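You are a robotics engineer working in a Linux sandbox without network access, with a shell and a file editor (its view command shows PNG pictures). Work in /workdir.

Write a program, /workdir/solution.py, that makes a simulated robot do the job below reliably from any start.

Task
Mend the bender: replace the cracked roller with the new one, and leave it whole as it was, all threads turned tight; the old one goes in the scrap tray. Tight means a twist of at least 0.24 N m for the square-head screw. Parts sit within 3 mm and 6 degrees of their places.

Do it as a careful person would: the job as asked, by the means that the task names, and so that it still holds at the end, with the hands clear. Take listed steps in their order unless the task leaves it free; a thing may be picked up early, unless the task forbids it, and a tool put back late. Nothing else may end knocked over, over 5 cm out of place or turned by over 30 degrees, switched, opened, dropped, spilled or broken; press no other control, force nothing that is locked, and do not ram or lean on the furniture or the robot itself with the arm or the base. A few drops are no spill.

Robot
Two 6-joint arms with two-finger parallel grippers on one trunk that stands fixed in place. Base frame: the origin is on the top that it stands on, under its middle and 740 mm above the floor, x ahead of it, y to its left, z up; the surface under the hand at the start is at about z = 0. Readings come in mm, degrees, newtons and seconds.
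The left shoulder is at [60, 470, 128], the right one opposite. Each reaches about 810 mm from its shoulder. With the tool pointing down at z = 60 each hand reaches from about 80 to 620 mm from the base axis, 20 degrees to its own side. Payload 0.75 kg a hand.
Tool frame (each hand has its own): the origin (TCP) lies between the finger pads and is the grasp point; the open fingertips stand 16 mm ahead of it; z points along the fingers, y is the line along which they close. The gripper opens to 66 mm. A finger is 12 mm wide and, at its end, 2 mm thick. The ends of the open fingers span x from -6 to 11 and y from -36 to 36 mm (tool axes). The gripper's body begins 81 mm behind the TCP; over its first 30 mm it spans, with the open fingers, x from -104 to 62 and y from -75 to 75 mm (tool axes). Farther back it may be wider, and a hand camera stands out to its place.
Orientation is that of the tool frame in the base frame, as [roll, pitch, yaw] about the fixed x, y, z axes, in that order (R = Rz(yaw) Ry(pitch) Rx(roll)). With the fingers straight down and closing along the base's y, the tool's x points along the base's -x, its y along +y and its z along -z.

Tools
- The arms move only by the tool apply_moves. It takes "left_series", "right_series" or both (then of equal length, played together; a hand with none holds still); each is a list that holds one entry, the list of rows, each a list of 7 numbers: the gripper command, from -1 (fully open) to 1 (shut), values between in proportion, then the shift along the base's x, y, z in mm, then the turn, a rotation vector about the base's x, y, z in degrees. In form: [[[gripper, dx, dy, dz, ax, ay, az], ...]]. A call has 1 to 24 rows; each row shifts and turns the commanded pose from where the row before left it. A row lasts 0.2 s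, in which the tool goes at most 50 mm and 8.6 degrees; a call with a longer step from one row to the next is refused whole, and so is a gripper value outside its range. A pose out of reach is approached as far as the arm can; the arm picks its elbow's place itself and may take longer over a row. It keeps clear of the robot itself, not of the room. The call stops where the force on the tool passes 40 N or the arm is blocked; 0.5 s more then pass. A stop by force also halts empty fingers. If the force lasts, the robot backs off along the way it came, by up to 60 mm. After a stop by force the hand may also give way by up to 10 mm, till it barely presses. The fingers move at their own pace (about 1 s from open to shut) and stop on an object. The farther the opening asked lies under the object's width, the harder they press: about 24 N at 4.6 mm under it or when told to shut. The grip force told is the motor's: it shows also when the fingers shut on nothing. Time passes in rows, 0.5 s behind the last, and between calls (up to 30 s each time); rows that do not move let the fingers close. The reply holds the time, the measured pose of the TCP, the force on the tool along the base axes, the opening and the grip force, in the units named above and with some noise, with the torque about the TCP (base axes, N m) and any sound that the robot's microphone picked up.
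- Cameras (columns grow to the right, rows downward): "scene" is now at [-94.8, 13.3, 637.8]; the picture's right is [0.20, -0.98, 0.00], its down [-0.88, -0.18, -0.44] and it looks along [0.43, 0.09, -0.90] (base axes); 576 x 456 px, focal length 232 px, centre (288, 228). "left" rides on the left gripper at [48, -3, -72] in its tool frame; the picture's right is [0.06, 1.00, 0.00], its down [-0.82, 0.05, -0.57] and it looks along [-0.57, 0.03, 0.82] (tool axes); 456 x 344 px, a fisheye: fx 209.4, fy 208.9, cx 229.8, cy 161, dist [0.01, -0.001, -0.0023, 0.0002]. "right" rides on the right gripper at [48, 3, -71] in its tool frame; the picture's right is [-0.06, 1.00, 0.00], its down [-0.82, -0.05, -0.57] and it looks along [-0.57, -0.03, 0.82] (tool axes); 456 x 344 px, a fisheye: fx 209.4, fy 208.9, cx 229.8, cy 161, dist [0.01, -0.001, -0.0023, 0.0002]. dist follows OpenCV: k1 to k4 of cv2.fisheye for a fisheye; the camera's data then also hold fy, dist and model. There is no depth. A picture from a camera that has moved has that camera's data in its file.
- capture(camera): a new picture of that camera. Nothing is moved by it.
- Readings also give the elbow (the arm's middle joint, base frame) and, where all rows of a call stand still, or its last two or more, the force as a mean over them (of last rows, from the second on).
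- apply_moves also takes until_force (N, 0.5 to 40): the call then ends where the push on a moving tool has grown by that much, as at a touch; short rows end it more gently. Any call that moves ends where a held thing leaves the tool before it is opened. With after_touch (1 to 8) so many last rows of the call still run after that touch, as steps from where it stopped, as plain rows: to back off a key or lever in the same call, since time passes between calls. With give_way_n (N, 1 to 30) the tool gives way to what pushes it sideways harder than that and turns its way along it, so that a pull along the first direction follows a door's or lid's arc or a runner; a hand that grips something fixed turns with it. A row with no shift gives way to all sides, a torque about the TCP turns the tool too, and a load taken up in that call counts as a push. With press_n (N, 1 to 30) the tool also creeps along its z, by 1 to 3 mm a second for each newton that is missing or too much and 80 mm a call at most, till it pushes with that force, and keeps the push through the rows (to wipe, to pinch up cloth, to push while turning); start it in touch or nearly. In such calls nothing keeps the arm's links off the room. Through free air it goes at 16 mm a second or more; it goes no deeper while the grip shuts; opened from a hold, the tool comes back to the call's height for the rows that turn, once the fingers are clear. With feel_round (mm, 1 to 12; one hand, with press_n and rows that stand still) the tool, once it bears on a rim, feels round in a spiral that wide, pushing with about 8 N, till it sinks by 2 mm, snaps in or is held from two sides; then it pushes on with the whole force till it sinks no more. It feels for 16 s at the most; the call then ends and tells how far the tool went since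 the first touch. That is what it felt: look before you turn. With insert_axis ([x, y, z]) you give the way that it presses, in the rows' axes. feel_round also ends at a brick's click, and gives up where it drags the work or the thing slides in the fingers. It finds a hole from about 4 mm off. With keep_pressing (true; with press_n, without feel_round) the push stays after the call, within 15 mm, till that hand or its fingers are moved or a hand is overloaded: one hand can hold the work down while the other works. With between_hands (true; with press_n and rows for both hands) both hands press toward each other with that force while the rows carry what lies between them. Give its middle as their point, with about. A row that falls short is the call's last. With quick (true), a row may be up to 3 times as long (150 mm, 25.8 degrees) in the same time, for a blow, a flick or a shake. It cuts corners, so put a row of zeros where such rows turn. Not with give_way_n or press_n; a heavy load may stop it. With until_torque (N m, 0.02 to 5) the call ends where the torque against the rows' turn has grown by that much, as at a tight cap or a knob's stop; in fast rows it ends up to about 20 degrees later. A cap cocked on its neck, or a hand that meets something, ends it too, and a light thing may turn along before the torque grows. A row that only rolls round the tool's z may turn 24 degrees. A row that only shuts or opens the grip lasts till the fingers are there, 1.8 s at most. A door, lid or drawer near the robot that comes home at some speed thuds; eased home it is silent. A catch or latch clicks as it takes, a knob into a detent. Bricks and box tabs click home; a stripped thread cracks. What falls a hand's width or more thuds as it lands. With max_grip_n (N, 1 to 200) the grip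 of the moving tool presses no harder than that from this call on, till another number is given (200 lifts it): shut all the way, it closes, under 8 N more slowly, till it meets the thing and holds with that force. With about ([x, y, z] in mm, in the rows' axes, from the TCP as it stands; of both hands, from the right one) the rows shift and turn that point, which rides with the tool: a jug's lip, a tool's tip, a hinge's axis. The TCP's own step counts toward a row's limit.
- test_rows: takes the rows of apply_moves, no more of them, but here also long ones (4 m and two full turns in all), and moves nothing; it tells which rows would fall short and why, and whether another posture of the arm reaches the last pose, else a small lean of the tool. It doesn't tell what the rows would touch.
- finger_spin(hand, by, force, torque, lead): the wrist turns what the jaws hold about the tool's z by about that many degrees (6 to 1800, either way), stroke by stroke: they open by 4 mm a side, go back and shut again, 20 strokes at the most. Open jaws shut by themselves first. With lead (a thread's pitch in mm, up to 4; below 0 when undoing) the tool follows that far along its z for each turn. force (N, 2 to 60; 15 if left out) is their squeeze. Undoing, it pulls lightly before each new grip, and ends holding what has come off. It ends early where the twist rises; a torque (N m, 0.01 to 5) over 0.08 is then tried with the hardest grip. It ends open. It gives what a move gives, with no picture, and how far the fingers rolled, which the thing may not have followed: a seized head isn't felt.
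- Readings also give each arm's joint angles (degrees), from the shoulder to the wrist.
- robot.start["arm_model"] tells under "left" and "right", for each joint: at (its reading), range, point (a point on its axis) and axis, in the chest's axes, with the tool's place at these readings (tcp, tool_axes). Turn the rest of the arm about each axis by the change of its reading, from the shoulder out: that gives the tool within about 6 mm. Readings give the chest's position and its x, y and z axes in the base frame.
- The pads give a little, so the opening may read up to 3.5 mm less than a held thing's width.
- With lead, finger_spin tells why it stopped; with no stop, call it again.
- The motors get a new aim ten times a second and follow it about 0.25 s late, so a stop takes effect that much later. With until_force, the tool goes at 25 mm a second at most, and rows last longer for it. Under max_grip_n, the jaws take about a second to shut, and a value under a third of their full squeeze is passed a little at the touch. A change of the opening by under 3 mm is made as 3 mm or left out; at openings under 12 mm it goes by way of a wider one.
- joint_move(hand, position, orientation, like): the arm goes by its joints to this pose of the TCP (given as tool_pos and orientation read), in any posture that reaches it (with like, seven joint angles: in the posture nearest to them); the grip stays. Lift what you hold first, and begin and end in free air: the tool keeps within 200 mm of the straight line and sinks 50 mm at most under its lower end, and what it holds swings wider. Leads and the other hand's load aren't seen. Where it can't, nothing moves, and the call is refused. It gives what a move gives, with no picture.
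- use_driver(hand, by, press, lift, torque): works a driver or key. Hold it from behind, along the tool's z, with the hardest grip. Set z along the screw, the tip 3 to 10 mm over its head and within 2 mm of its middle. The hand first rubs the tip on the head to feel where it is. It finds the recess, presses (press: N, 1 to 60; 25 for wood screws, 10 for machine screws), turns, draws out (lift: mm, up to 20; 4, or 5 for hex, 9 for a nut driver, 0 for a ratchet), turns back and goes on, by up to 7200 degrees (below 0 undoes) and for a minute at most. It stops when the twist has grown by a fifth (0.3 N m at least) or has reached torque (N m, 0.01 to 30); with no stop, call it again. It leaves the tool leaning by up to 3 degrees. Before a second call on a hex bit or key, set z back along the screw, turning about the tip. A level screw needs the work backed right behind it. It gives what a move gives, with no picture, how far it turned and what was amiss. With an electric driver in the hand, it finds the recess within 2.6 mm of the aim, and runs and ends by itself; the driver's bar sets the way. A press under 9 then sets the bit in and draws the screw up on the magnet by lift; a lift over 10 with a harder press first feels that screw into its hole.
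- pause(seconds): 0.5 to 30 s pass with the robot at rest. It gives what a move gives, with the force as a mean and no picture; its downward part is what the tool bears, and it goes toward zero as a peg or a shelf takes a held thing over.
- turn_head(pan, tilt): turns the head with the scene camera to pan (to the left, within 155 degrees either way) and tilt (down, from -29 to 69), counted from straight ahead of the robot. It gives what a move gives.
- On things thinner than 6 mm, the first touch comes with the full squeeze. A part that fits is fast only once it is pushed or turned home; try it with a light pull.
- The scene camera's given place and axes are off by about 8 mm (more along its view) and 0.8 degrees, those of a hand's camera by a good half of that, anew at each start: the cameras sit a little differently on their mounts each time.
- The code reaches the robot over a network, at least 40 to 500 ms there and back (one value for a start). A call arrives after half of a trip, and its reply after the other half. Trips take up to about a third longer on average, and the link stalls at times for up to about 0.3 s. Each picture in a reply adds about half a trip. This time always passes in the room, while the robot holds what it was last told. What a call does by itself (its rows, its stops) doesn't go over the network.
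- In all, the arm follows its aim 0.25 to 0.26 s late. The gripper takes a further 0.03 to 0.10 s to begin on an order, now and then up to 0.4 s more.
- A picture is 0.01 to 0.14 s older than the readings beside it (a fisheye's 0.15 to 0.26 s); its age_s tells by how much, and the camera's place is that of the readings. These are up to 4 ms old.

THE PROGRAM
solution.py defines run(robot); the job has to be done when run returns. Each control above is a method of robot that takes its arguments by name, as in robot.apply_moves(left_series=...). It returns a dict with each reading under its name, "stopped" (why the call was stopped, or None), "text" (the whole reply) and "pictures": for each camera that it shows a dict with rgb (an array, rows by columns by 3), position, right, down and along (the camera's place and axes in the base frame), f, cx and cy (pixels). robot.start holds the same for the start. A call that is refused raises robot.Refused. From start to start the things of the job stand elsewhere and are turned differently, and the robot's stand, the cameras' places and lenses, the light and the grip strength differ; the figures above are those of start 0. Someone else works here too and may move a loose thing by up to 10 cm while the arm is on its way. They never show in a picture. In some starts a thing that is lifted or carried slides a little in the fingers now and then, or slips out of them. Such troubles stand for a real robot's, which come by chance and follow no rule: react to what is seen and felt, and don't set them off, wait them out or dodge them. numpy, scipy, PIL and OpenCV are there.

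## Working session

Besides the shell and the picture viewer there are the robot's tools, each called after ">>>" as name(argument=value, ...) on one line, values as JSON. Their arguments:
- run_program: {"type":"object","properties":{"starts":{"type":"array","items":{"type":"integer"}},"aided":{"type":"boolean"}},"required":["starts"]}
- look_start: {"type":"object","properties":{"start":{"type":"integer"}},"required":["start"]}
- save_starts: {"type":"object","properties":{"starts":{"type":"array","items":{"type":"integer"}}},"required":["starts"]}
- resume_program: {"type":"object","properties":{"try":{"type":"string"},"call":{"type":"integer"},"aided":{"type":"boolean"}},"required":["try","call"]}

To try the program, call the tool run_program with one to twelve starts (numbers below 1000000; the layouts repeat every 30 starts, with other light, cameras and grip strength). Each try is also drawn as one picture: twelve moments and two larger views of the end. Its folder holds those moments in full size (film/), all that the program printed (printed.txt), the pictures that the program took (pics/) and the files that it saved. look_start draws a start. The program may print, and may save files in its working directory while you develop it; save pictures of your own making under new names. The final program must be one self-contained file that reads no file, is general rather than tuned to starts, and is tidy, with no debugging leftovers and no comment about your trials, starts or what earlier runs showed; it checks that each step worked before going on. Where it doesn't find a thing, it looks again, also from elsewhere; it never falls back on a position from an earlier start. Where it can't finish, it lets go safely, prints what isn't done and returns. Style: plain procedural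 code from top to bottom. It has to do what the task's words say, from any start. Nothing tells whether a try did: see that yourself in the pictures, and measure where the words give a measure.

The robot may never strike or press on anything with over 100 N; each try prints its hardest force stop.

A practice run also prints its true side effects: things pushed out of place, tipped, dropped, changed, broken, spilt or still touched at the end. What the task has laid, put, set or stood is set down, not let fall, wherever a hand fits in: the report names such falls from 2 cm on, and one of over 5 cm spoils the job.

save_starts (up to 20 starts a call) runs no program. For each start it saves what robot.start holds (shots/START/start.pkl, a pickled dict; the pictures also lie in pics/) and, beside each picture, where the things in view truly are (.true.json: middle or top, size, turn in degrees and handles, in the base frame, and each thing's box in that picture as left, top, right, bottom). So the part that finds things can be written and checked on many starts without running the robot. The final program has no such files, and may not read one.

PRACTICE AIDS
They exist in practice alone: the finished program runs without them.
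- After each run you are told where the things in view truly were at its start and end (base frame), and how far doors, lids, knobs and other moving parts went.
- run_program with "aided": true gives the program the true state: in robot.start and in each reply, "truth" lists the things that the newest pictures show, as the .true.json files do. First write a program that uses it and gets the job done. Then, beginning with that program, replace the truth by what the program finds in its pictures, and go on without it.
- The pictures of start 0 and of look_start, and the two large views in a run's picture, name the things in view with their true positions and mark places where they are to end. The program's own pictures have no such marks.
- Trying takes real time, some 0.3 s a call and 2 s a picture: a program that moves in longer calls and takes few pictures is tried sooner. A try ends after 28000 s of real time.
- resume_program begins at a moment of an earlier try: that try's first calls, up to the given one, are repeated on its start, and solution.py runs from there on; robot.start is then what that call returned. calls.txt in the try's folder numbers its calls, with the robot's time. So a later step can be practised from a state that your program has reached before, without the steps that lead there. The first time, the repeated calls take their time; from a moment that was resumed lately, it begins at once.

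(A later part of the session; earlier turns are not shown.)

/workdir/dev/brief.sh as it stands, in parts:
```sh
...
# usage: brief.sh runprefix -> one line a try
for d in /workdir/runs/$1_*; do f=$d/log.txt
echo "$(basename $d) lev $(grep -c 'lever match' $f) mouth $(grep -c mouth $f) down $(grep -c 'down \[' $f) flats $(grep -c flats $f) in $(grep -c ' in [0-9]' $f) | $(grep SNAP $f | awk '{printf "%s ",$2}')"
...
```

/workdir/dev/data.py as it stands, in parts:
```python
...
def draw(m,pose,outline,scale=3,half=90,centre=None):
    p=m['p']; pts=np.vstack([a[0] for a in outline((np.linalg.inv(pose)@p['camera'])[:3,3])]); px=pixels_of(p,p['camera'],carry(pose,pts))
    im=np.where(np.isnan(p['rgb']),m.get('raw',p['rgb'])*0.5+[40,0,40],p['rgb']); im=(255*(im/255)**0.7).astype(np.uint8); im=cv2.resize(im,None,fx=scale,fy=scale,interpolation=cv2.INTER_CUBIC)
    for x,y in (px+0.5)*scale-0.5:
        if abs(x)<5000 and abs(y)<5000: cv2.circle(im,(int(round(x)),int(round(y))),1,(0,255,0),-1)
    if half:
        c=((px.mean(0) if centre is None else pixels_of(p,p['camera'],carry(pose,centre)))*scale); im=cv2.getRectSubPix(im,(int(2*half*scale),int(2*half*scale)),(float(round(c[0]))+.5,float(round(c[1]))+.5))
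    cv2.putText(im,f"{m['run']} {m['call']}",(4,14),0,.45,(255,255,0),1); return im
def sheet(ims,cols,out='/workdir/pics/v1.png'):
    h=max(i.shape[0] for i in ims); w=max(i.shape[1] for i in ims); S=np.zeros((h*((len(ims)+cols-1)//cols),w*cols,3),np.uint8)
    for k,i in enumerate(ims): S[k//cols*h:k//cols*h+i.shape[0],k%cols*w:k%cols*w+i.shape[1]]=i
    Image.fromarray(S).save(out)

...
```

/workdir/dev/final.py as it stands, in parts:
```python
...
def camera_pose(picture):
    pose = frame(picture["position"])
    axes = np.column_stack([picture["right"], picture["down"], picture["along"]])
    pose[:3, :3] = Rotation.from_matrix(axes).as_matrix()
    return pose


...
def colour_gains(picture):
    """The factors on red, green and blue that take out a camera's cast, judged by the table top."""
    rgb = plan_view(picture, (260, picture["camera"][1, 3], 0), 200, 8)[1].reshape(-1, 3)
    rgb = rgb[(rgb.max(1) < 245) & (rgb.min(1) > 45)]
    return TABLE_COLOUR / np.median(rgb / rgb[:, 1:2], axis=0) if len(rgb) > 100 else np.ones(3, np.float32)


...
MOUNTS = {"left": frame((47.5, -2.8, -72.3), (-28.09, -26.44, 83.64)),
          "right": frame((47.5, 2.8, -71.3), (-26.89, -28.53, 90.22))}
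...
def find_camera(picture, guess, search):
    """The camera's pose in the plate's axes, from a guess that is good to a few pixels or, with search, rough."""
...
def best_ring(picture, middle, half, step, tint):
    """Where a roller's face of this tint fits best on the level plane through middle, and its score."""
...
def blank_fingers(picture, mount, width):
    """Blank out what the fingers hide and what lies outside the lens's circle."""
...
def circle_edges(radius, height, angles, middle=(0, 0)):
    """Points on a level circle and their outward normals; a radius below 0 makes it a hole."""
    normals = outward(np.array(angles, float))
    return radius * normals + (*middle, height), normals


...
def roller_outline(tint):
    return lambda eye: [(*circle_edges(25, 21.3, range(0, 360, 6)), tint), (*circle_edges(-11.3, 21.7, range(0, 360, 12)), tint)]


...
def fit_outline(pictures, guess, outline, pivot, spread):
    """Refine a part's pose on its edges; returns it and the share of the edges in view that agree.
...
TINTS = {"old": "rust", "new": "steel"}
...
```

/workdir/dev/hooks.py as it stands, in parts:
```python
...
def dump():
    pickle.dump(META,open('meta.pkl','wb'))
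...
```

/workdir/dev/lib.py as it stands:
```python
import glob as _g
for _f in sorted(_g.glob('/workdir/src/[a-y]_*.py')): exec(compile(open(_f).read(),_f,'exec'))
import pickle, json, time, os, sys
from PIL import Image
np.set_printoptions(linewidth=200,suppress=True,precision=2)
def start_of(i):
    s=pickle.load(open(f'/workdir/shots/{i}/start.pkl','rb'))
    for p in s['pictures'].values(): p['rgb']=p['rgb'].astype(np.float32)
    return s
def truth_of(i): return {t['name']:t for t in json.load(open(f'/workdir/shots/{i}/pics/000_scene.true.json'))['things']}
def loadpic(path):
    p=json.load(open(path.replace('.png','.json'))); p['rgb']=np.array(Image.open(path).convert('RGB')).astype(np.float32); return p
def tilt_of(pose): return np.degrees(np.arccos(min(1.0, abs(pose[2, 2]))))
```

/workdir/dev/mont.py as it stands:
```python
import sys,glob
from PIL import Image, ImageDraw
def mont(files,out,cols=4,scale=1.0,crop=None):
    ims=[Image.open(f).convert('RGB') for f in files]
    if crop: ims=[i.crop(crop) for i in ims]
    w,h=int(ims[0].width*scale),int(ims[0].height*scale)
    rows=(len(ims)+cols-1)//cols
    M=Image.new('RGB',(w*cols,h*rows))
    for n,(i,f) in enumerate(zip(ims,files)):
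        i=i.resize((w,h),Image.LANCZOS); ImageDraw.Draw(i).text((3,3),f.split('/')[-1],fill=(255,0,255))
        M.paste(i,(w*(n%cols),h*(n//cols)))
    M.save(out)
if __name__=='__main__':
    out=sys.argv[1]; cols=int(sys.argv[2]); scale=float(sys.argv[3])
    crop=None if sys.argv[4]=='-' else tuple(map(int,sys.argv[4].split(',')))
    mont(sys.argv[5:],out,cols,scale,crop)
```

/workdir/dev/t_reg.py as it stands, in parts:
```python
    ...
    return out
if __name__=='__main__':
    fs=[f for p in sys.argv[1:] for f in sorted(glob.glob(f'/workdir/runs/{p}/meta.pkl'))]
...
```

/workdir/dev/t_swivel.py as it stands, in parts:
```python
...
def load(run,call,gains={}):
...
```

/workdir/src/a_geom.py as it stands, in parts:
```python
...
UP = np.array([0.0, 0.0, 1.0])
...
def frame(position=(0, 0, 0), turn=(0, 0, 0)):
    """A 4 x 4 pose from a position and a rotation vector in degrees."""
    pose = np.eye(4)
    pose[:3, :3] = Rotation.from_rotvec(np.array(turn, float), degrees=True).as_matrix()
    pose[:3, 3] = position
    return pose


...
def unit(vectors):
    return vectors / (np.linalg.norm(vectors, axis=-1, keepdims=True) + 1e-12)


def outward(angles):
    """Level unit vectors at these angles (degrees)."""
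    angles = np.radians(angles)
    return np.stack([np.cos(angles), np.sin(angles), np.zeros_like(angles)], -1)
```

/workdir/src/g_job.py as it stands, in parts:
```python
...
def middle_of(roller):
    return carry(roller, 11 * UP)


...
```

```bash
cd /workdir && sed -n 76,125p dev/drive.py; cat dev/t_rim.py; cat dev/data.py; grep -n "note" src/f_look.py src/g_job.py src/d_find.py | cut -c1-190
```

```text
                k=hit[0]+1; n[0]+=1
                s=plain(arm,poses[:k])
                if s: return s
                note('DROP',(np.linalg.inv(BENCH[0])@held_pose(arm))[:3,3],'lever' if arm.load>4 else 'roller',[x.function for x in inspect.stack()[3:6]])
                plain(arm,[arm.command],then_grip=1-2*min(66,arm.width+9)/66); plain(arm,[arm.command],then_grip=1.0)
                return plain(arm,poses[k:]) if poses[k:] else None
        return plain(arm,poses,then_grip,**o)
    play=faulty
def misalign(mm):
    """fault injection: the first line-up over the post is off along the tool's x"""
    global lower_over_post
    plain=lower_over_post; n=[0]
    def faulty(shop,arm,seat):
        n[0]+=1
        if n[0]==1:
            note('MISALIGN',mm); shift=mm*tool_pose(arm)[:3,0]*(1,1,0)
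            global STAR
            return plain(shop,arm,moved(seat,shift))
        return plain(shop,arm,seat)
    lower_over_post=faulty
def stand_up(robot,age,where=None):
    """fault injection: the first time, stand the roller on its rim at a random place"""
    rng=np.random.default_rng(int(abs(robot.start['pictures']['scene']['rgb'].astype(float).sum())))
    k=3 if age=='old' else 4; what,step,n=STEPS[k]; done=[]
    def faulty(shop):
        global roller_grips
        if done: return step(shop)
        done.append(1)
        if age=='new': shop.backdrop=next(table_views(shop,False))
        plain=roller_grips
        roller_grips=lambda pose,lean=0: plain(pose,32)
        try: arm,grip=go_over_roller(shop,age,lambda: shop.rollers[age])
        finally: roller_grips=plain
        take_roller(shop,arm,age,grip)
        note('lean x up',tool_pose(arm)[2,0])
        mid=middle_of(arm.held); u=arm.held[:3,2]; a=np.degrees(np.arctan2(u[0],u[2]))
        keep=arm.held; things=obstacles(shop,without=[age])
        fake=frame(mid,(0,a+(82 if tool_pose(arm)[2,0]>0 else -82),0))@frame((0,0,-27))
        for _ in range(400):
            on=(where or rng.choice(['table','plate']))=='plate'
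            place=shop.bench@frame((rng.uniform(-45,45),rng.uniform(-90,60),12)) if on else frame((rng.uniform(90,420),rng.uniform(-300,300),0))
            ts=[t for t in things if t[3]>12] if on else things
            if elbow_room(carry(place,ROLLER_POINTS),ts)<4: continue
            poses=[place@frame(turn=(0,0,rng.uniform(0,360)))@np.linalg.inv(fake) for _ in range(3)]
            c=best_pose(shop,[arm],poses,things)
            if c: break
        note('STAND',place[:3,3],on)
        arm.held=fake
        global see_held_roller
        sh=see_held_roller; see_held_roller=lambda *a: False
exec(open('/workdir/dev/t_swivel.py').read().split("for run,call,rel")[0])
import glob
D=[]
for d in sorted(glob.glob('/workdir/runs/05[2-9]_*'))+['/workdir/runs/051_start258']:
    if not os.path.exists(d+'/meta.pkl'): continue
    M=pickle.load(open(d+'/meta.pkl','rb')); G={}; n=0
    for m in M:
        def pic(m):
            p=dict(m['pic']); p['rgb']=p['rgb'].astype(np.float32); p['camera']=camera_pose(p); return p
        if m['name'] not in G: G[m['name']]=colour_gains(pic(m))
        if 'see_lying_roller' not in m['stack']: continue
        for age,nm in (('new','new roller'),('old','cracked roller')):
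            t=m['truth'].get(nm)
            if t and 80<t['tilt']<100 and level_gap(m['tool'],frame(t['centre']))<40 and n<7:
                g=G[m['name']]; p=pic(m); p['rgb']=np.minimum(p['rgb']*g,255*g.min())
                p['rgb']=blank_fingers(p,np.linalg.inv(m['tool'])@m['camera'],m['width']); p['camera']=m['camera']
                L=M[0]['truth'].get('cracked roller') or [x for x in M if 'cracked roller' in x['truth']][0]['truth']['cracked roller']
                c=np.array(t['centre'])-np.array(L['centre'])*[1,1,0]+m['bench'][:3,3]
                D.append((os.path.basename(d),m['call'],age,p,c,m['tool'])); n+=1
pickle.dump(D,open('/tmp/rim.pkl','wb')); print(len(D))
exec(open('/workdir/dev/lib.py').read())
import glob
def records(pats):
    for pat in pats:
      for f in sorted(glob.glob(f'/workdir/runs/{pat}/meta.pkl')):
        for m in pickle.load(open(f,'rb')):
            m['run']=f.split('/')[-2]
            p=dict(m['pic']); p['rgb']=p['rgb'].astype(np.float32); p['camera']=m.get('camera',camera_pose(p))
            if m['name']!='scene':
                if 'tool' not in m: continue
                m['raw']=p['rgb']; p['rgb']=blank_fingers(p,np.linalg.inv(m['tool'])@m['camera'],m['width'])
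            m['p']=p; yield m
def t_roller(m,age):
    t=m['truth'].get('cracked roller' if age=='old' else 'new roller')
    return None if t is None else frame(np.array(t['centre'])-[0,0,11])
def t_lever(m):
    t=m['truth']['bending lever']; return frame(t['centre'],(0,0,t['yaw']+90))@frame((0,95.25,-32))
def draw(m,pose,outline,scale=3,half=90,centre=None):
    p=m['p']; pts=np.vstack([a[0] for a in outline((np.linalg.inv(pose)@p['camera'])[:3,3])]); px=pixels_of(p,p['camera'],carry(pose,pts))
    im=np.where(np.isnan(p['rgb']),m.get('raw',p['rgb'])*0.5+[40,0,40],p['rgb']); im=(255*(im/255)**0.7).astype(np.uint8); im=cv2.resize(im,None,fx=scale,fy=scale,interpolation=cv2.INTER_CUBIC)
    for x,y in (px+0.5)*scale-0.5:
        if abs(x)<5000 and abs(y)<5000: cv2.circle(im,(int(round(x)),int(round(y))),1,(0,255,0),-1)
    if half:
        c=((px.mean(0) if centre is None else pixels_of(p,p['camera'],carry(pose,centre)))*scale); im=cv2.getRectSubPix(im,(int(2*half*scale),int(2*half*scale)),(float(round(c[0]))+.5,float(round(c[1]))+.5))
    cv2.putText(im,f"{m['run']} {m['call']}",(4,14),0,.45,(255,255,0),1); return im
def sheet(ims,cols,out='/workdir/pics/v1.png'):
    h=max(i.shape[0] for i in ims); w=max(i.shape[1] for i in ims); S=np.zeros((h*((len(ims)+cols-1)//cols),w*cols,3),np.uint8)
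    for k,i in enumerate(ims): S[k//cols*h:k//cols*h+i.shape[0],k%cols*w:k%cols*w+i.shape[1]]=i
    Image.fromarray(S).save(out)

def t_lever3(m):
    tr=m['truth']; tl=tr['bending lever']['tilt']; d=tr['cover disc']['centre'][2]-tr['bending lever']['centre'][2]-19
    pitch=np.degrees((d+.7)/95) if tl else 0
    return frame(tr['bending lever']['centre'],(0,0,tr['bending lever']['yaw']+90))@frame(turn=(pitch,0,0))@frame((0,95.25,-32))
src/f_look.py:46:    note('gain', gain.max(), grid.reshape(-1, 3)[gain.argmax()])
src/f_look.py:83:        note('spot', name, None if pose is None else pose[:3, 3], None if pose is None else round(heading_of(pose), 1))
src/f_look.py:108:    note_look(shop, arm, count, tool)
src/f_look.py:125:    note_part(age, pose, score, share)
src/f_look.py:137:    note_part(age, middle @ frame((-11, 0, 0), (0, 90, 0)), score, heading_of(middle))
src/f_look.py:143:    note('see tray', pose[:3, 3], score)
src/f_look.py:154:    note_part('disc', pose, score, share)
src/f_look.py:160:    note_part('lever', pose, 0, share)
src/g_job.py:57:        note('hover', miss, turn_between(hover, held_pose(arm)))
src/g_job.py:72:        note('seat', seat is not None)
src/g_job.py:84:        note('bench', shop.bench[:3, 3], arm.offset)
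src/g_job.py:131:        note('flange', arm)
src/g_job.py:160:        note('undo', shop.undone, arm)
src/g_job.py:182:        note('disc', arm)
src/g_job.py:197:        note('flats', arm)
src/g_job.py:219:        note('in', turned, arm, stopped)
src/g_job.py:245:    note('flats', np.array(friction) * 100, arm)
src/g_job.py:248:        note('tight', arm)
src/g_job.py:275:    note('lever match', score)
src/g_job.py:368:            note('slide', (held_pose(arm) - shop.bench)[:3, 3], arm)
src/g_job.py:500:    note('down', held_pose(arm)[:3, 3], arm)
src/g_job.py:553:            note('slide', (held_pose(arm) - seat)[:3, 3], arm)
src/g_job.py:557:        note('mouth', (held_pose(arm) - seat)[:3, 3], arm, swivelled)
src/g_job.py:561:                note('seat', (held_pose(arm) - seat)[:3, 3], arm)
src/g_job.py:616:            note_trouble(trouble)
```

```bash
cd /workdir && R=runs/064_start2027/pics && python3 dev/mont.py dev/m2027.png 4 0.9 80,20,380,300 $R/028_right.png $R/033_right.png $R/097_right.png $R/102_right.png $R/123_right.png $R/128_right.png $R/149_right.png $R/153_right.png $R/176_right.png $R/180_right.png $R/196_right.png $R/200_right.png; R=runs/064_start2022/pics && python3 dev/mont.py dev/m2022.png 5 0.8 60,0,400,300 $R/146_left.png $R/164_left.png $R/170_left.png $R/174_left.png $R/177_left.png $R/184_left.png $R/201_left.png $R/207_left.png $R/211_left.png $R/217_left.png $R/234_left.png $R/239_left.png $R/245_left.png $R/248_left.png $R/254_left.png $R/271_left.png $R/279_left.png $R/283_left.png $R/289_left.png $R/294_left.png; sed -n 30,215p runs/064_start2027/calls.txt | awk '{printf "%s:%s:%s ", $1,$2,substr($4,1,3)}'
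```

```text
30:42.9:app 31:44.5:app 32:47.9:app 33:49.9:app 34:51.5:app 35:55.0:app 36:56.4:app 37:59.8:app 38:61.8:app 39:63.2:app 40:66.8:app 41:68.2:app 42:71.6:app 43:73.6:app 44:75.0:app 45:78.4:app 46:79.9:app 47:83.3:app 48:85.3:app 49:86.7:app 50:90.1:app 51:91.5:app 52:94.9:app 53:97.0:app 54:99.1:app 55:100.6:app 56:104.0:app 57:105.4:app 58:108.8:app 59:110.8:app 60:112.2:app 61:113.5:app 62:115.5:app 63:116.7:app 64:117.9:app 65:119.9:app 66:121.3:app 67:124.9:app 68:126.4:app 69:128.2:app 70:129.2:app 71:130.0:joi 72:135.5:app 73:139.1:app 74:140.2:pau 75:141.3:pau 76:141.4:cap 77:143.0:app 78:145.2:app 79:146.3:pau 80:146.4:cap 81:147.7:app 82:149.3:app 83:150.7:app 84:152.9:app 85:154.3:app 86:155.8:app 87:157.8:app 88:159.0:app 89:162.4:app 90:163.8:app 91:165.7:app 92:166.7:app 93:167.5:joi 94:173.0:app 95:176.7:app 96:177.8:pau 97:177.9:cap 98:179.0:app 99:181.2:app 100:182.3:pau 101:183.4:pau 102:183.5:cap 103:185.6:app 104:186.8:app 105:188.2:app 106:189.4:app 107:191.4:app 108:192.8:app 109:194.1:app 110:196.1:app 111:197.6:app 112:201.0:app 113:202.4:app 114:204.3:app 115:205.1:app 116:205.9:joi 117:211.3:app 118:214.7:app 119:215.9:pau 120:216.0:cap 121:217.0:app 122:219.3:app 123:220.4:pau 124:220.5:cap 125:222.6:app 126:224.6:app 127:225.8:app 128:227.2:app 129:228.6:app 130:230.6:app 131:232.0:app 132:233.2:app 133:235.2:app 134:236.7:app 135:240.1:app 136:241.5:app 137:243.3:app 138:244.3:app 139:245.1:joi 140:250.6:app 141:254.0:app 142:255.1:pau 143:256.2:pau 144:256.3:cap 145:257.9:app 146:260.1:app 147:261.2:pau 148:261.3:cap 149:263.4:app 150:265.4:app 151:266.8:app 152:268.4:app 153:271.9:app 154:273.3:app 155:274.7:app 156:276.1:app 157:277.1:app 158:282.6:app 159:283.4:app 160:284.5:pau 161:285.6:pau 162:285.7:cap 163:287.2:app 164:291.0:app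 165:292.1:pau 166:292.2:cap 167:293.7:app 168:295.9:app 169:297.3:app 170:298.7:app 171:299.8:pau 172:299.9:cap 173:301.8:app 174:302.9:pau 175:304.0:pau 176:304.1:cap 177:305.8:app 178:306.9:pau 179:307.1:cap 180:309.0:app 181:310.4:app 182:311.8:app 183:313.2:app 184:314.4:app 185:317.9:app 186:319.0:pau 187:319.1:cap 188:320.8:app 189:324.6:app 190:325.8:pau 191:326.8:pau 192:327.0:cap 193:328.4:app 194:331.2:app 195:331.3:cap 196:331.7:cap 197:331.9:cap 198:333.7:app 199:334.5:joi 200:337.7:app 201:338.8:pau 202:338.9:cap 203:340.9:app 204:342.0:pau 205:342.1:cap 206:343.4:app 207:345.5:app 208:347.1:app 209:348.8:app 210:349.9:pau 211:350.0:cap 212:352.5:app 213:353.7:app 214:357.2:app 215:358.3:pau 
```

View /workdir/dev/m2027.png

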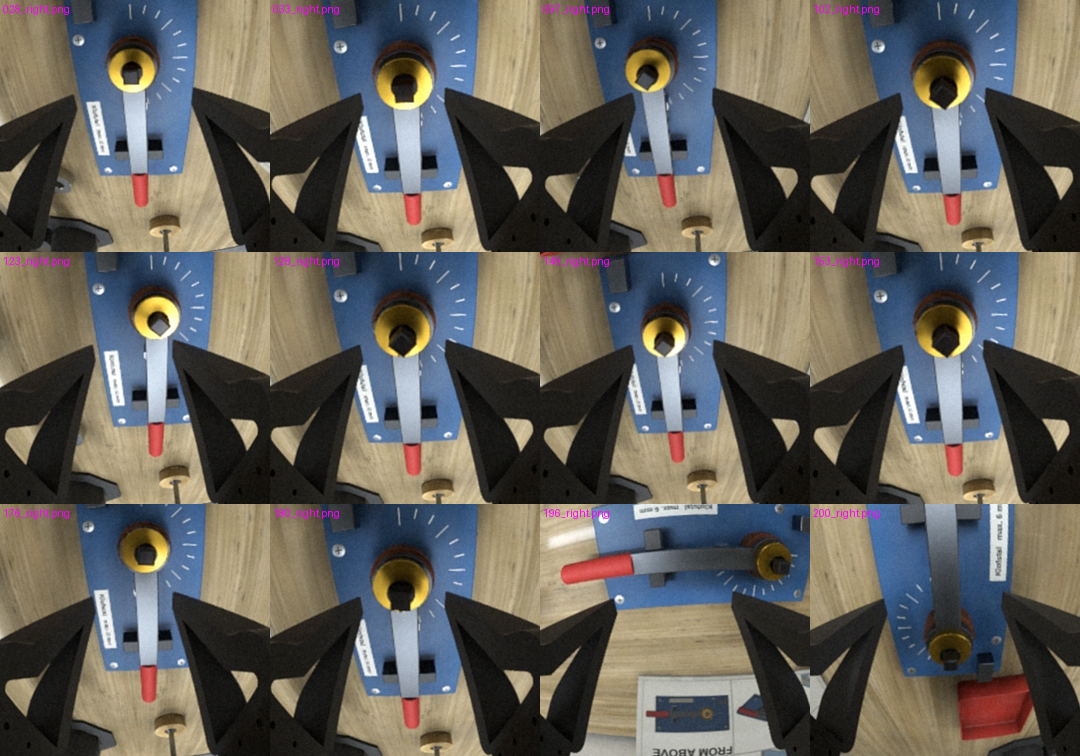

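View /workdir/dev/m2022.png

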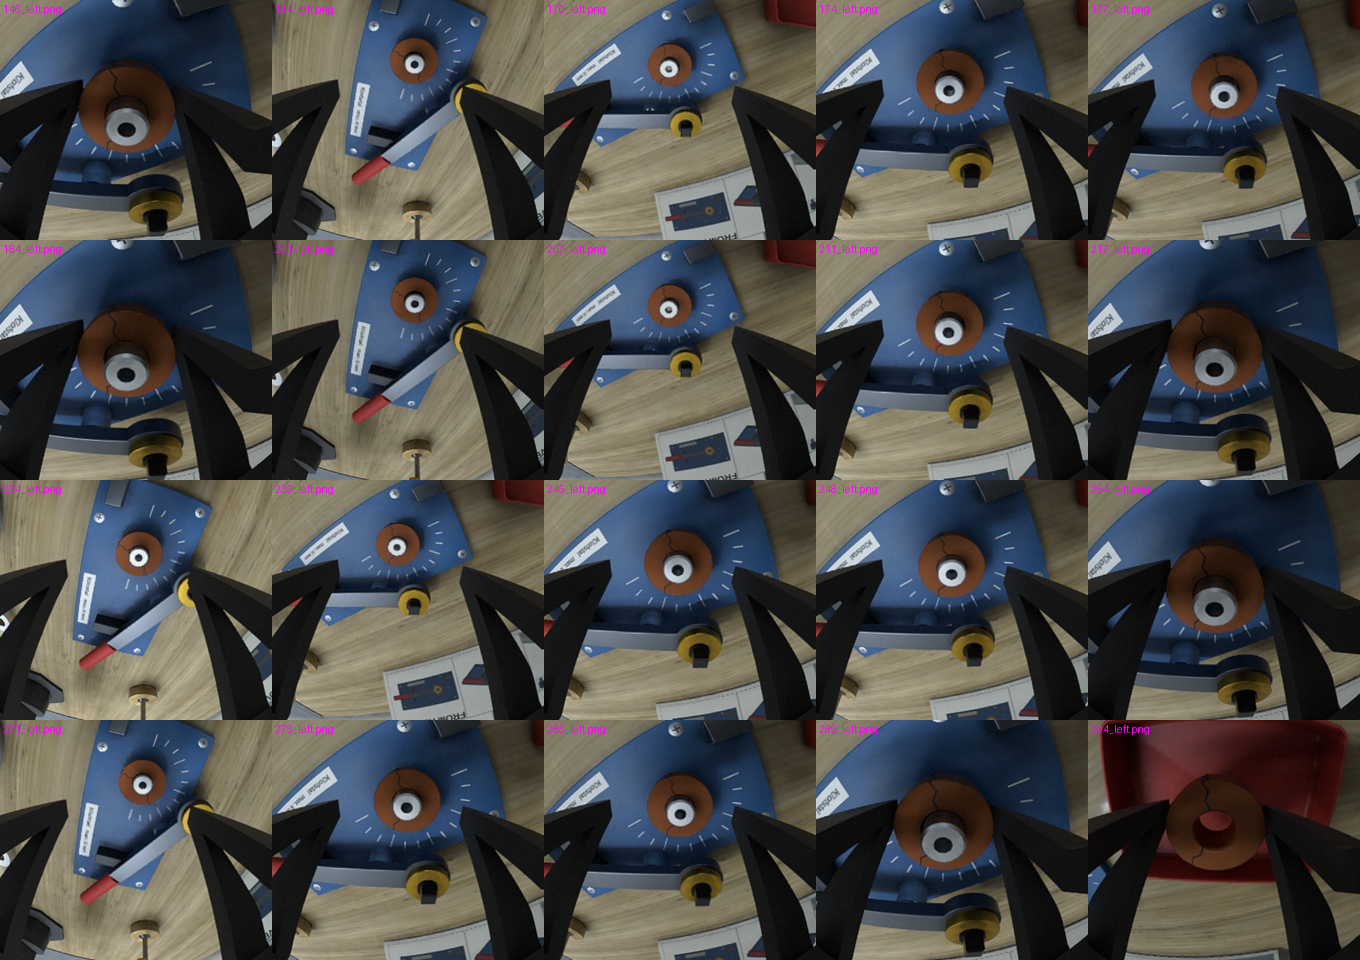

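```bash
cd /workdir && grep -H "TROUBLE" runs/0[3-6]*/log.txt | grep -i "49.8\|10.8" | sed 's/runs\///; s/\/log.txt//' | cut -c1-220 | tail -70; for d in runs/058_* runs/062_* runs/064_*; do echo "$d $(grep -c 49.8 $d/printed.txt)"; done | grep -v " 0$"
```

```text
037_start34:#167 283s TROUBLE the right jaws stand at 0.0 mm instead of 49.8 mm ['fit_new_roller:544', 'carry_roller:447', 'check_grip:17']
044_start1004:#158 286s TROUBLE the right jaws stand at 0.0 mm instead of 49.8 mm ['fit_new_roller:546', 'carry_roller:449', 'check_grip:16']
044_start1087:#31 49s TROUBLE the right jaws stand at 15.8 mm instead of 10.8 mm ['undo_screw:143', 'check_grip:16']
044_start1087:#52 92s TROUBLE the right jaws stand at 16.3 mm instead of 10.8 mm ['undo_screw:143', 'check_grip:16']
044_start1087:#73 136s TROUBLE the right jaws stand at 16.3 mm instead of 10.8 mm ['undo_screw:143', 'check_grip:16']
044_start1087:#98 185s TROUBLE the right jaws stand at 16.3 mm instead of 10.8 mm ['undo_screw:143', 'check_grip:16']
046_start211:#183 295s TROUBLE the right jaws stand at 0.0 mm instead of 49.8 mm ['fit_new_roller:561', 'carry_roller:464', 'check_grip:16']
046_start212:#122 239s TROUBLE the left jaws stand at 0.0 mm instead of 49.8 mm ['scrap_old_roller:515', 'carry_roller:461', 'check_grip:16']
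046_start212:#188 351s TROUBLE the right jaws stand at 0.0 mm instead of 49.8 mm ['fit_new_roller:559', 'hand_over:491', 'carry_roller:464', 'check_grip:16']
046_start214:#166 254s TROUBLE the right jaws stand at 0.0 mm instead of 49.8 mm ['fit_new_roller:562', 'lower_over_post:529', 'line_up:52', 'check_grip:16']
046_start216:#186 322s TROUBLE the right jaws stand at 20.2 mm instead of 49.8 mm ['fit_new_roller:562', 'lower_over_post:539', 'check_grip:16']
046_start220:#129 222s TROUBLE the left jaws stand at 0.0 mm instead of 49.8 mm ['scrap_old_roller:515', 'carry_roller:461', 'check_grip:16']
046_start220:#159 267s TROUBLE the left jaws stand at 0.0 mm instead of 49.8 mm ['scrap_old_roller:515', 'carry_roller:464', 'check_grip:16']
046_start220:#197 320s TROUBLE the right jaws stand at 0.0 mm instead of 49.8 mm ['fit_new_roller:562', 'lower_over_post:531', 'check_grip:16']
047_start215:#131 202s TROUBLE the left jaws stand at 0.0 mm instead of 49.8 mm ['scrap_old_roller:510', 'carry_roller:461', 'check_grip:16']
047_start228:#161 287s TROUBLE the right jaws stand at 0.0 mm instead of 49.8 mm ['fit_new_roller:554', 'hand_over:488', 'carry_roller:461', 'check_grip:16']
048_start234:#167 258s TROUBLE the right jaws stand at 0.0 mm instead of 49.8 mm ['fit_new_roller:554', 'hand_over:488', 'carry_roller:461', 'check_grip:16']
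049_start241:#169 304s TROUBLE the right jaws stand at 45.4 mm instead of 49.8 mm ['fit_new_roller:557', 'lower_over_post:534', 'check_grip:16']
051_start258:#125 231s TROUBLE the left jaws stand at 0.0 mm instead of 49.8 mm ['scrap_old_roller:516', 'carry_roller:467', 'check_grip:16']
051_start259:#158 256s TROUBLE the right jaws stand at 0.0 mm instead of 49.8 mm ['fit_new_roller:564', 'carry_roller:467', 'check_grip:16']
052_start261:#300 452s TROUBLE the left jaws stand at 0.0 mm instead of 49.8 mm ['faulty:102', 'fit_new_roller:580', 'take_roller:463', 'check_grip:16']
052_start264:#257 409s TROUBLE the left jaws stand at 0.0 mm instead of 49.8 mm ['faulty:102', 'fit_new_roller:585', 'carry_roller:487', 'check_grip:16']
053_start261:#790 1078s TROUBLE no grip is found on the new roller ['faulty:102', 'fit_new_roller:576', 'go_over_roller:447']
054_start263:#269 409s TROUBLE the left jaws stand at 0.0 mm instead of 49.8 mm ['faulty:102', 'fit_new_roller:585', 'carry_roller:487', 'check_grip:16']
054_start272:#151 279s TROUBLE the right jaws stand at 0.0 mm instead of 49.8 mm ['faulty:109', 'take_roller:463', 'check_grip:16']
057_start286:#157 234s TROUBLE the right jaws stand at 0.0 mm instead of 49.8 mm ['fit_new_roller:583', 'hand_over:514', 'carry_roller:487', 'check_grip:16']
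057_start287:#317 592s TROUBLE the right jaws stand at 0.0 mm instead of 10.8 mm ['run_screw_in:220', 'check_grip:16']
057_start291:#124 206s TROUBLE the left jaws stand at 0.0 mm instead of 49.8 mm ['scrap_old_roller:536', 'carry_roller:487', 'check_grip:16']
057_start291:#185 279s TROUBLE the right jaws stand at 0.0 mm instead of 49.8 mm ['fit_new_roller:585', 'carry_roller:487', 'check_grip:16']
057_start293:#183 268s TROUBLE the left jaws stand at 0.0 mm instead of 49.8 mm ['fit_new_roller:585', 'carry_roller:487', 'check_grip:16']
059_start2007:#150 223s TROUBLE the right jaws stand at 0.0 mm instead of 49.8 mm ['fit_new_roller:583', 'hand_over:514', 'carry_roller:484', 'check_grip:16']
runs/058_start2002 1
runs/058_start2005 1
runs/058_start2010 1
runs/062_start2019 1
runs/064_start2022 4
runs/064_start2023 1
runs/064_start2028 1
```

```bash
cd /workdir && sed -n 120,165p runs/064_start2022/calls.txt | awk '{printf "%s:%s:%s ", $1,$2,substr($4,1,3)}'; echo; sed -n 112,132p runs/064_start2028/calls.txt | awk '{printf "%s:%s:%s ", $1,$2,substr($4,1,3)}'; echo; cat runs/064_start2028/pics/144_left.json | head -40; cat dev/undo_driver_last.py | head -60
```

```text
120:190.1:cap 121:192.8:app 122:194.4:app 123:196.2:app 124:196.9:app 125:197.8:joi 126:200.9:app 127:201.0:cap 128:201.3:cap 129:201.4:cap 130:201.7:cap 131:201.8:cap 132:202.2:cap 133:205.2:app 134:208.6:app 135:209.7:pau 136:210.8:pau 137:210.8:cap 138:212.9:app 139:213.7:app 140:216.2:app 141:217.3:pau 142:217.3:cap 143:219.2:app 144:220.3:pau 145:221.3:pau 146:221.4:cap 147:223.0:app 148:224.1:pau 149:224.1:cap 150:225.3:app 151:227.3:app 152:228.9:app 153:230.6:app 154:231.7:pau 155:231.8:cap 156:234.4:app 157:236.2:app 158:238.2:app 159:238.9:app 160:239.8:joi 161:243.0:app 162:243.0:cap 163:243.3:cap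 164:243.5:cap 165:243.7:cap 
112:179.3:cap 113:180.6:app 114:182.6:app 115:184.2:app 116:186.0:app 117:187.1:pau 118:187.2:cap 119:189.6:app 120:192.1:app 121:193.7:app 122:195.5:app 123:196.2:app 124:197.0:joi 125:199.4:app 126:199.5:cap 127:199.7:cap 128:199.8:cap 129:200.0:cap 130:200.2:cap 131:200.3:cap 132:204.0:app 
{"position": [218.8, 115.5, 110.7], "right": [0.4023, 0.9155, 0.0032], "down": [0.7794, -0.3443, 0.5235], "along": [0.4803, -0.2081, -0.8521], "f": 209.4, "cx": 229.8, "cy": 161.0, "fy": 208.9, "dist": [0.01, -0.001, -0.0023, 0.0002], "model": "fisheye", "age_s": 0.169}exec(open('/workdir/dev/drive.py').read())
def undo_test(shop):
    arm = use(shop, nearest_arm(shop, shop.bench))
    middle = np.mean(stroke_ends(shop, arm))
    heading = middle + wrap(TRUTH['square-head screw']['yaw'] - middle, 90)
    look_from(shop, arm, screw_grip(shop, heading, 130))
    travel(arm, screw_grip(shop, heading - 12, 105))
    for _ in range(3):
        roll(arm, 4); note('free',arm)
    come_down_on_screw(shop, arm, screw_grip(shop, heading, TIGHT_GRIP, 1.5), 0.8)
    take_picture(shop,arm.name); note('before',TRUTH['square-head screw'])
    set_jaws(arm, 0)
    for _ in range(9):
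        roll(arm, 3); t=arm.torque[2]; take_picture(shop,arm.name); note('back',round(t,2),arm.width,TRUTH['square-head screw']['yaw'])
    let_go(arm,40); return True
def run(robot):
    STEPS[1:]=[('test',undo_test,1)]
    robot.start.update(arm_model=MODEL(robot))
    drive(robot)
def MODEL(robot):
    print(sorted(robot.start), list(robot.start.get('pictures',{})))
    return robot.start['arm_model']
```

```bash
cd /workdir && cat > dev/t_lean.py <<'E'
exec(open('/workdir/dev/data.py').read())
R='/workdir/runs/064_start2028/pics/'
bench=frame((255,95,0))
g=loadpic(R+'005_left.png'); g['camera']=camera_pose(g); G=colour_gains(g)
D=[]
for n in "163 170 174 178 183 188 191 206 212 216 220 226 230 234".split():
    p=loadpic(R+n+'_left.png'); p['rgb']=np.minimum(p['rgb']*G,255*G.min()); raw=p['rgb']
    p['rgb']=blank_fingers(p,MOUNTS['left'],66)
    cam,c=find_camera(p,np.linalg.inv(bench)@camera_pose(p),True); p['camera']=bench@cam
    D.append(dict(p=p,raw=raw,run='2028',call=n))
    near=frame((232,112,0))
    place,score=max((best_ring(p,near[:3,3]+(22+h)*UP,125,1,'rust') for h in (0,6,12,22,34,46)),key=lambda r:r[1])
    guess=frame(place-22*UP)
    pose,share=fit_outline([p],guess,roller_outline('rust'),22*UP,(8,8,6,2,2,0.01))
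    print(n,c,p['camera'][:3,3].round(0),'score %.2f share %.2f'%(score,share),middle_of(pose).round(0),'axis',pose[:3,2].round(2),'tilt %.0f'%tilt_of(pose))
pickle.dump(D,open('/tmp/lean2028.pkl','wb'))
E
python3 dev/t_lean.py; python3 - <<'E'
import pickle
s=pickle.load(open('/workdir/shots/2016/start.pkl','rb'))
print(s['arm_model']['left']['range'])
import json
print([t for t in json.load(open('/workdir/shots/2016/pics/000_scene.true.json'))['things'] if 'roller' in t['name']])
E
```

```text
163 116 [222. 146. 211.] score 0.62 share 0.38 [233. 112.  35.] axis [0.02 0.01 1.  ] tilt 1
170 177 [195. 101. 233.] score 0.58 share 0.38 [231. 112.  36.] axis [-0.01 -0.01  1.  ] tilt 1
174 141 [203. 151. 232.] score 0.59 share 0.56 [231. 114.  40.] axis [0.02 0.01 1.  ] tilt 1
178 94 [209. 145. 165.] score 0.55 share 0.24 [230. 112.  13.] axis [0.02 0.   1.  ] tilt 1
183 184 [200. 103. 233.] score 0.58 share 0.36 [231. 112.  36.] axis [-0.01 -0.01  1.  ] tilt 1
188 131 [196. 143. 232.] score 0.58 share 0.57 [231. 113.  40.] axis [0.01 0.01 1.  ] tilt 1
191 92 [197. 137. 165.] score 0.63 share 0.34 [231. 114.  18.] axis [ 0.03 -0.03  1.  ] tilt 3
206 108 [222. 147. 212.] score 0.62 share 0.44 [233. 112.  35.] axis [ 0.02 -0.    1.  ] tilt 1
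212 182 [197. 100. 232.] score 0.59 share 0.38 [231. 112.  36.] axis [-0.01 -0.01  1.  ] tilt 1
216 129 [196. 142. 231.] score 0.58 share 0.52 [231. 113.  40.] axis [0.01 0.01 1.  ] tilt 1
220 94 [196. 136. 163.] score 0.59 share 0.36 [230. 114.  16.] axis [ 0.03 -0.05  1.  ] tilt 3
226 194 [201. 103. 236.] score 0.60 share 0.39 [231. 112.  36.] axis [-0.01 -0.01  1.  ] tilt 1
230 127 [196. 142. 231.] score 0.58 share 0.57 [231. 113.  40.] axis [0.01 0.01 1.  ] tilt 1
234 95 [197. 137. 163.] score 0.62 share 0.37 [230. 113.  16.] axis [ 0.03 -0.02  1.  ] tilt 2
[[-175.0, 175.0], [-104.0, 70.0], [0.0, 0.0], [2.0, 178.0], [-175.0, 175.0], [-105.0, 126.0], [-175.0, 175.0]]
[{'name': 'new roller', 'centre': [66.0, -100.0, 11.0], 'size': [50.0, 50.0, 22.0], 'yaw': -13.0, 'tilt': 0, 'foot_top_z': [0.0, 22.0], 'box': [314, 247, 334, 267]}, {'name': 'cracked roller', 'centre': [305.0, 45.0, 23.0], 'size': [50.0, 50.0, 22.0], 'yaw': -90.0, 'tilt': 0, 'foot_top_z': [12.0, 34.0], 'box': [261, 176, 278, 188]}]
```

```bash
cd /workdir && cat > dev/t_lean2.py <<'E'
exec(open('/workdir/dev/data.py').read())
def body_outline(tint):
    def edges(eye):
        points, normals = circle_edges(25, 0.7, range(0, 360, 6))
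        shows = (unit(eye - points) * normals).sum(1) > 0.15
        return roller_outline(tint)(eye) + [(points[shows], normals[shows], tint)]
    return edges
def leaning(picture, age, near, outline=body_outline, top=6, verbose=False):
    rings = []
    for height in (31, 43):
        face = best_ring(picture, near[:3, 3] + height * UP, 45, 1, TINTS[age])[0]
        for turn in [tilt * way for tilt in (24, 43, 60) for way in outward(np.arange(0.0, 360, 30))]:
            slant = frame(face, turn)
            place, score = best_ring(dict(picture, camera=np.linalg.inv(slant) @ picture["camera"]), np.zeros(3), 42, 1, TINTS[age])
            rings.append((score, slant @ frame(place - 22 * UP)))
    rings.sort(key=lambda ring: -ring[0])
    fits = [fit_outline([picture], guess, outline(TINTS[age]), 22 * UP, (8, 8, 8, 10, 10, 0.01))+(s,) for s, guess in rings[:top]]
    if verbose:
        for p,sh,s in fits: print('     ',middle_of(p).round(0),p[:3,2].round(2),'%.2f %.2f'%(sh,s))
    return max(fits, key=lambda f: f[1])
if __name__=='__main__':
    D=pickle.load(open('/tmp/lean2028.pkl','rb')); ims=[]
    for m in D:
        t=time.process_time()
        pose,share,score=leaning(m['p'],'old',frame((226,118,0)),verbose=m['call'] in('163','178'))
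        print(m['call'],'score %.2f share %.2f'%(score,share),middle_of(pose).round(0),'axis',pose[:3,2].round(2),'tilt %.0f'%tilt_of(pose),'%.1fs'%(time.process_time()-t))
        ims.append(draw(m,pose,body_outline('rust'),3,55))
    sheet(ims[:8],4)
E
python3 dev/t_lean2.py
```

```text
      [222. 119.  35.] [ 0.59 -0.31  0.74] 0.47 0.69
      [222. 119.  35.] [ 0.59 -0.31  0.74] 0.47 0.66
      [235. 112.  47.] [-0.39  0.41  0.82] 0.45 0.59
      [235. 112.  45.] [-0.37  0.4   0.84] 0.47 0.59
      [232. 112.  38.] [-0.63  0.54  0.55] 0.84 0.58
      [232. 112.  38.] [-0.63  0.54  0.55] 0.84 0.58
163 score 0.58 share 0.84 [232. 112.  38.] axis [-0.63  0.54  0.55] tilt 56 0.7s
170 score 0.64 share 0.88 [232. 113.  39.] axis [-0.62  0.55  0.56] tilt 56 0.7s
174 score 0.64 share 0.84 [232. 112.  37.] axis [-0.64  0.54  0.54] tilt 57 0.7s
      [232. 112.  38.] [-0.64  0.54  0.55] 0.84 0.69
      [225. 117.  35.] [ 0.41 -0.2   0.89] 0.50 0.65
      [232. 112.  38.] [-0.64  0.54  0.55] 0.84 0.64
      [225. 117.  34.] [ 0.41 -0.19  0.89] 0.50 0.63
      [232. 112.  38.] [-0.64  0.53  0.55] 0.83 0.61
      [225. 117.  34.] [ 0.41 -0.19  0.89] 0.49 0.59
178 score 0.69 share 0.84 [232. 112.  38.] axis [-0.64  0.54  0.55] tilt 56 0.8s
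183 score 0.61 share 0.56 [223. 123.  35.] axis [ 0.45 -0.64  0.63] tilt 51 0.8s
188 score 0.69 share 0.83 [232. 112.  37.] axis [-0.63  0.55  0.55] tilt 57 0.8s
191 score 0.69 share 0.92 [232. 112.  38.] axis [-0.64  0.54  0.55] tilt 57 0.7s
206 score 0.59 share 0.83 [232. 112.  38.] axis [-0.63  0.54  0.55] tilt 56 0.8s
212 score 0.60 share 0.88 [232. 113.  38.] axis [-0.62  0.55  0.56] tilt 56 0.8s
216 score 0.64 share 0.85 [232. 112.  37.] axis [-0.63  0.55  0.54] tilt 57 0.8s
220 score 0.70 share 0.87 [232. 112.  37.] axis [-0.65  0.53  0.54] tilt 57 0.8s
226 score 0.63 share 0.54 [223. 123.  35.] axis [ 0.46 -0.64  0.62] tilt 52 0.7s
230 score 0.67 share 0.82 [232. 112.  37.] axis [-0.63  0.55  0.55] tilt 57 0.8s
234 score 0.65 share 0.88 [232. 112.  37.] axis [-0.64  0.54  0.54] tilt 57 0.8s
```

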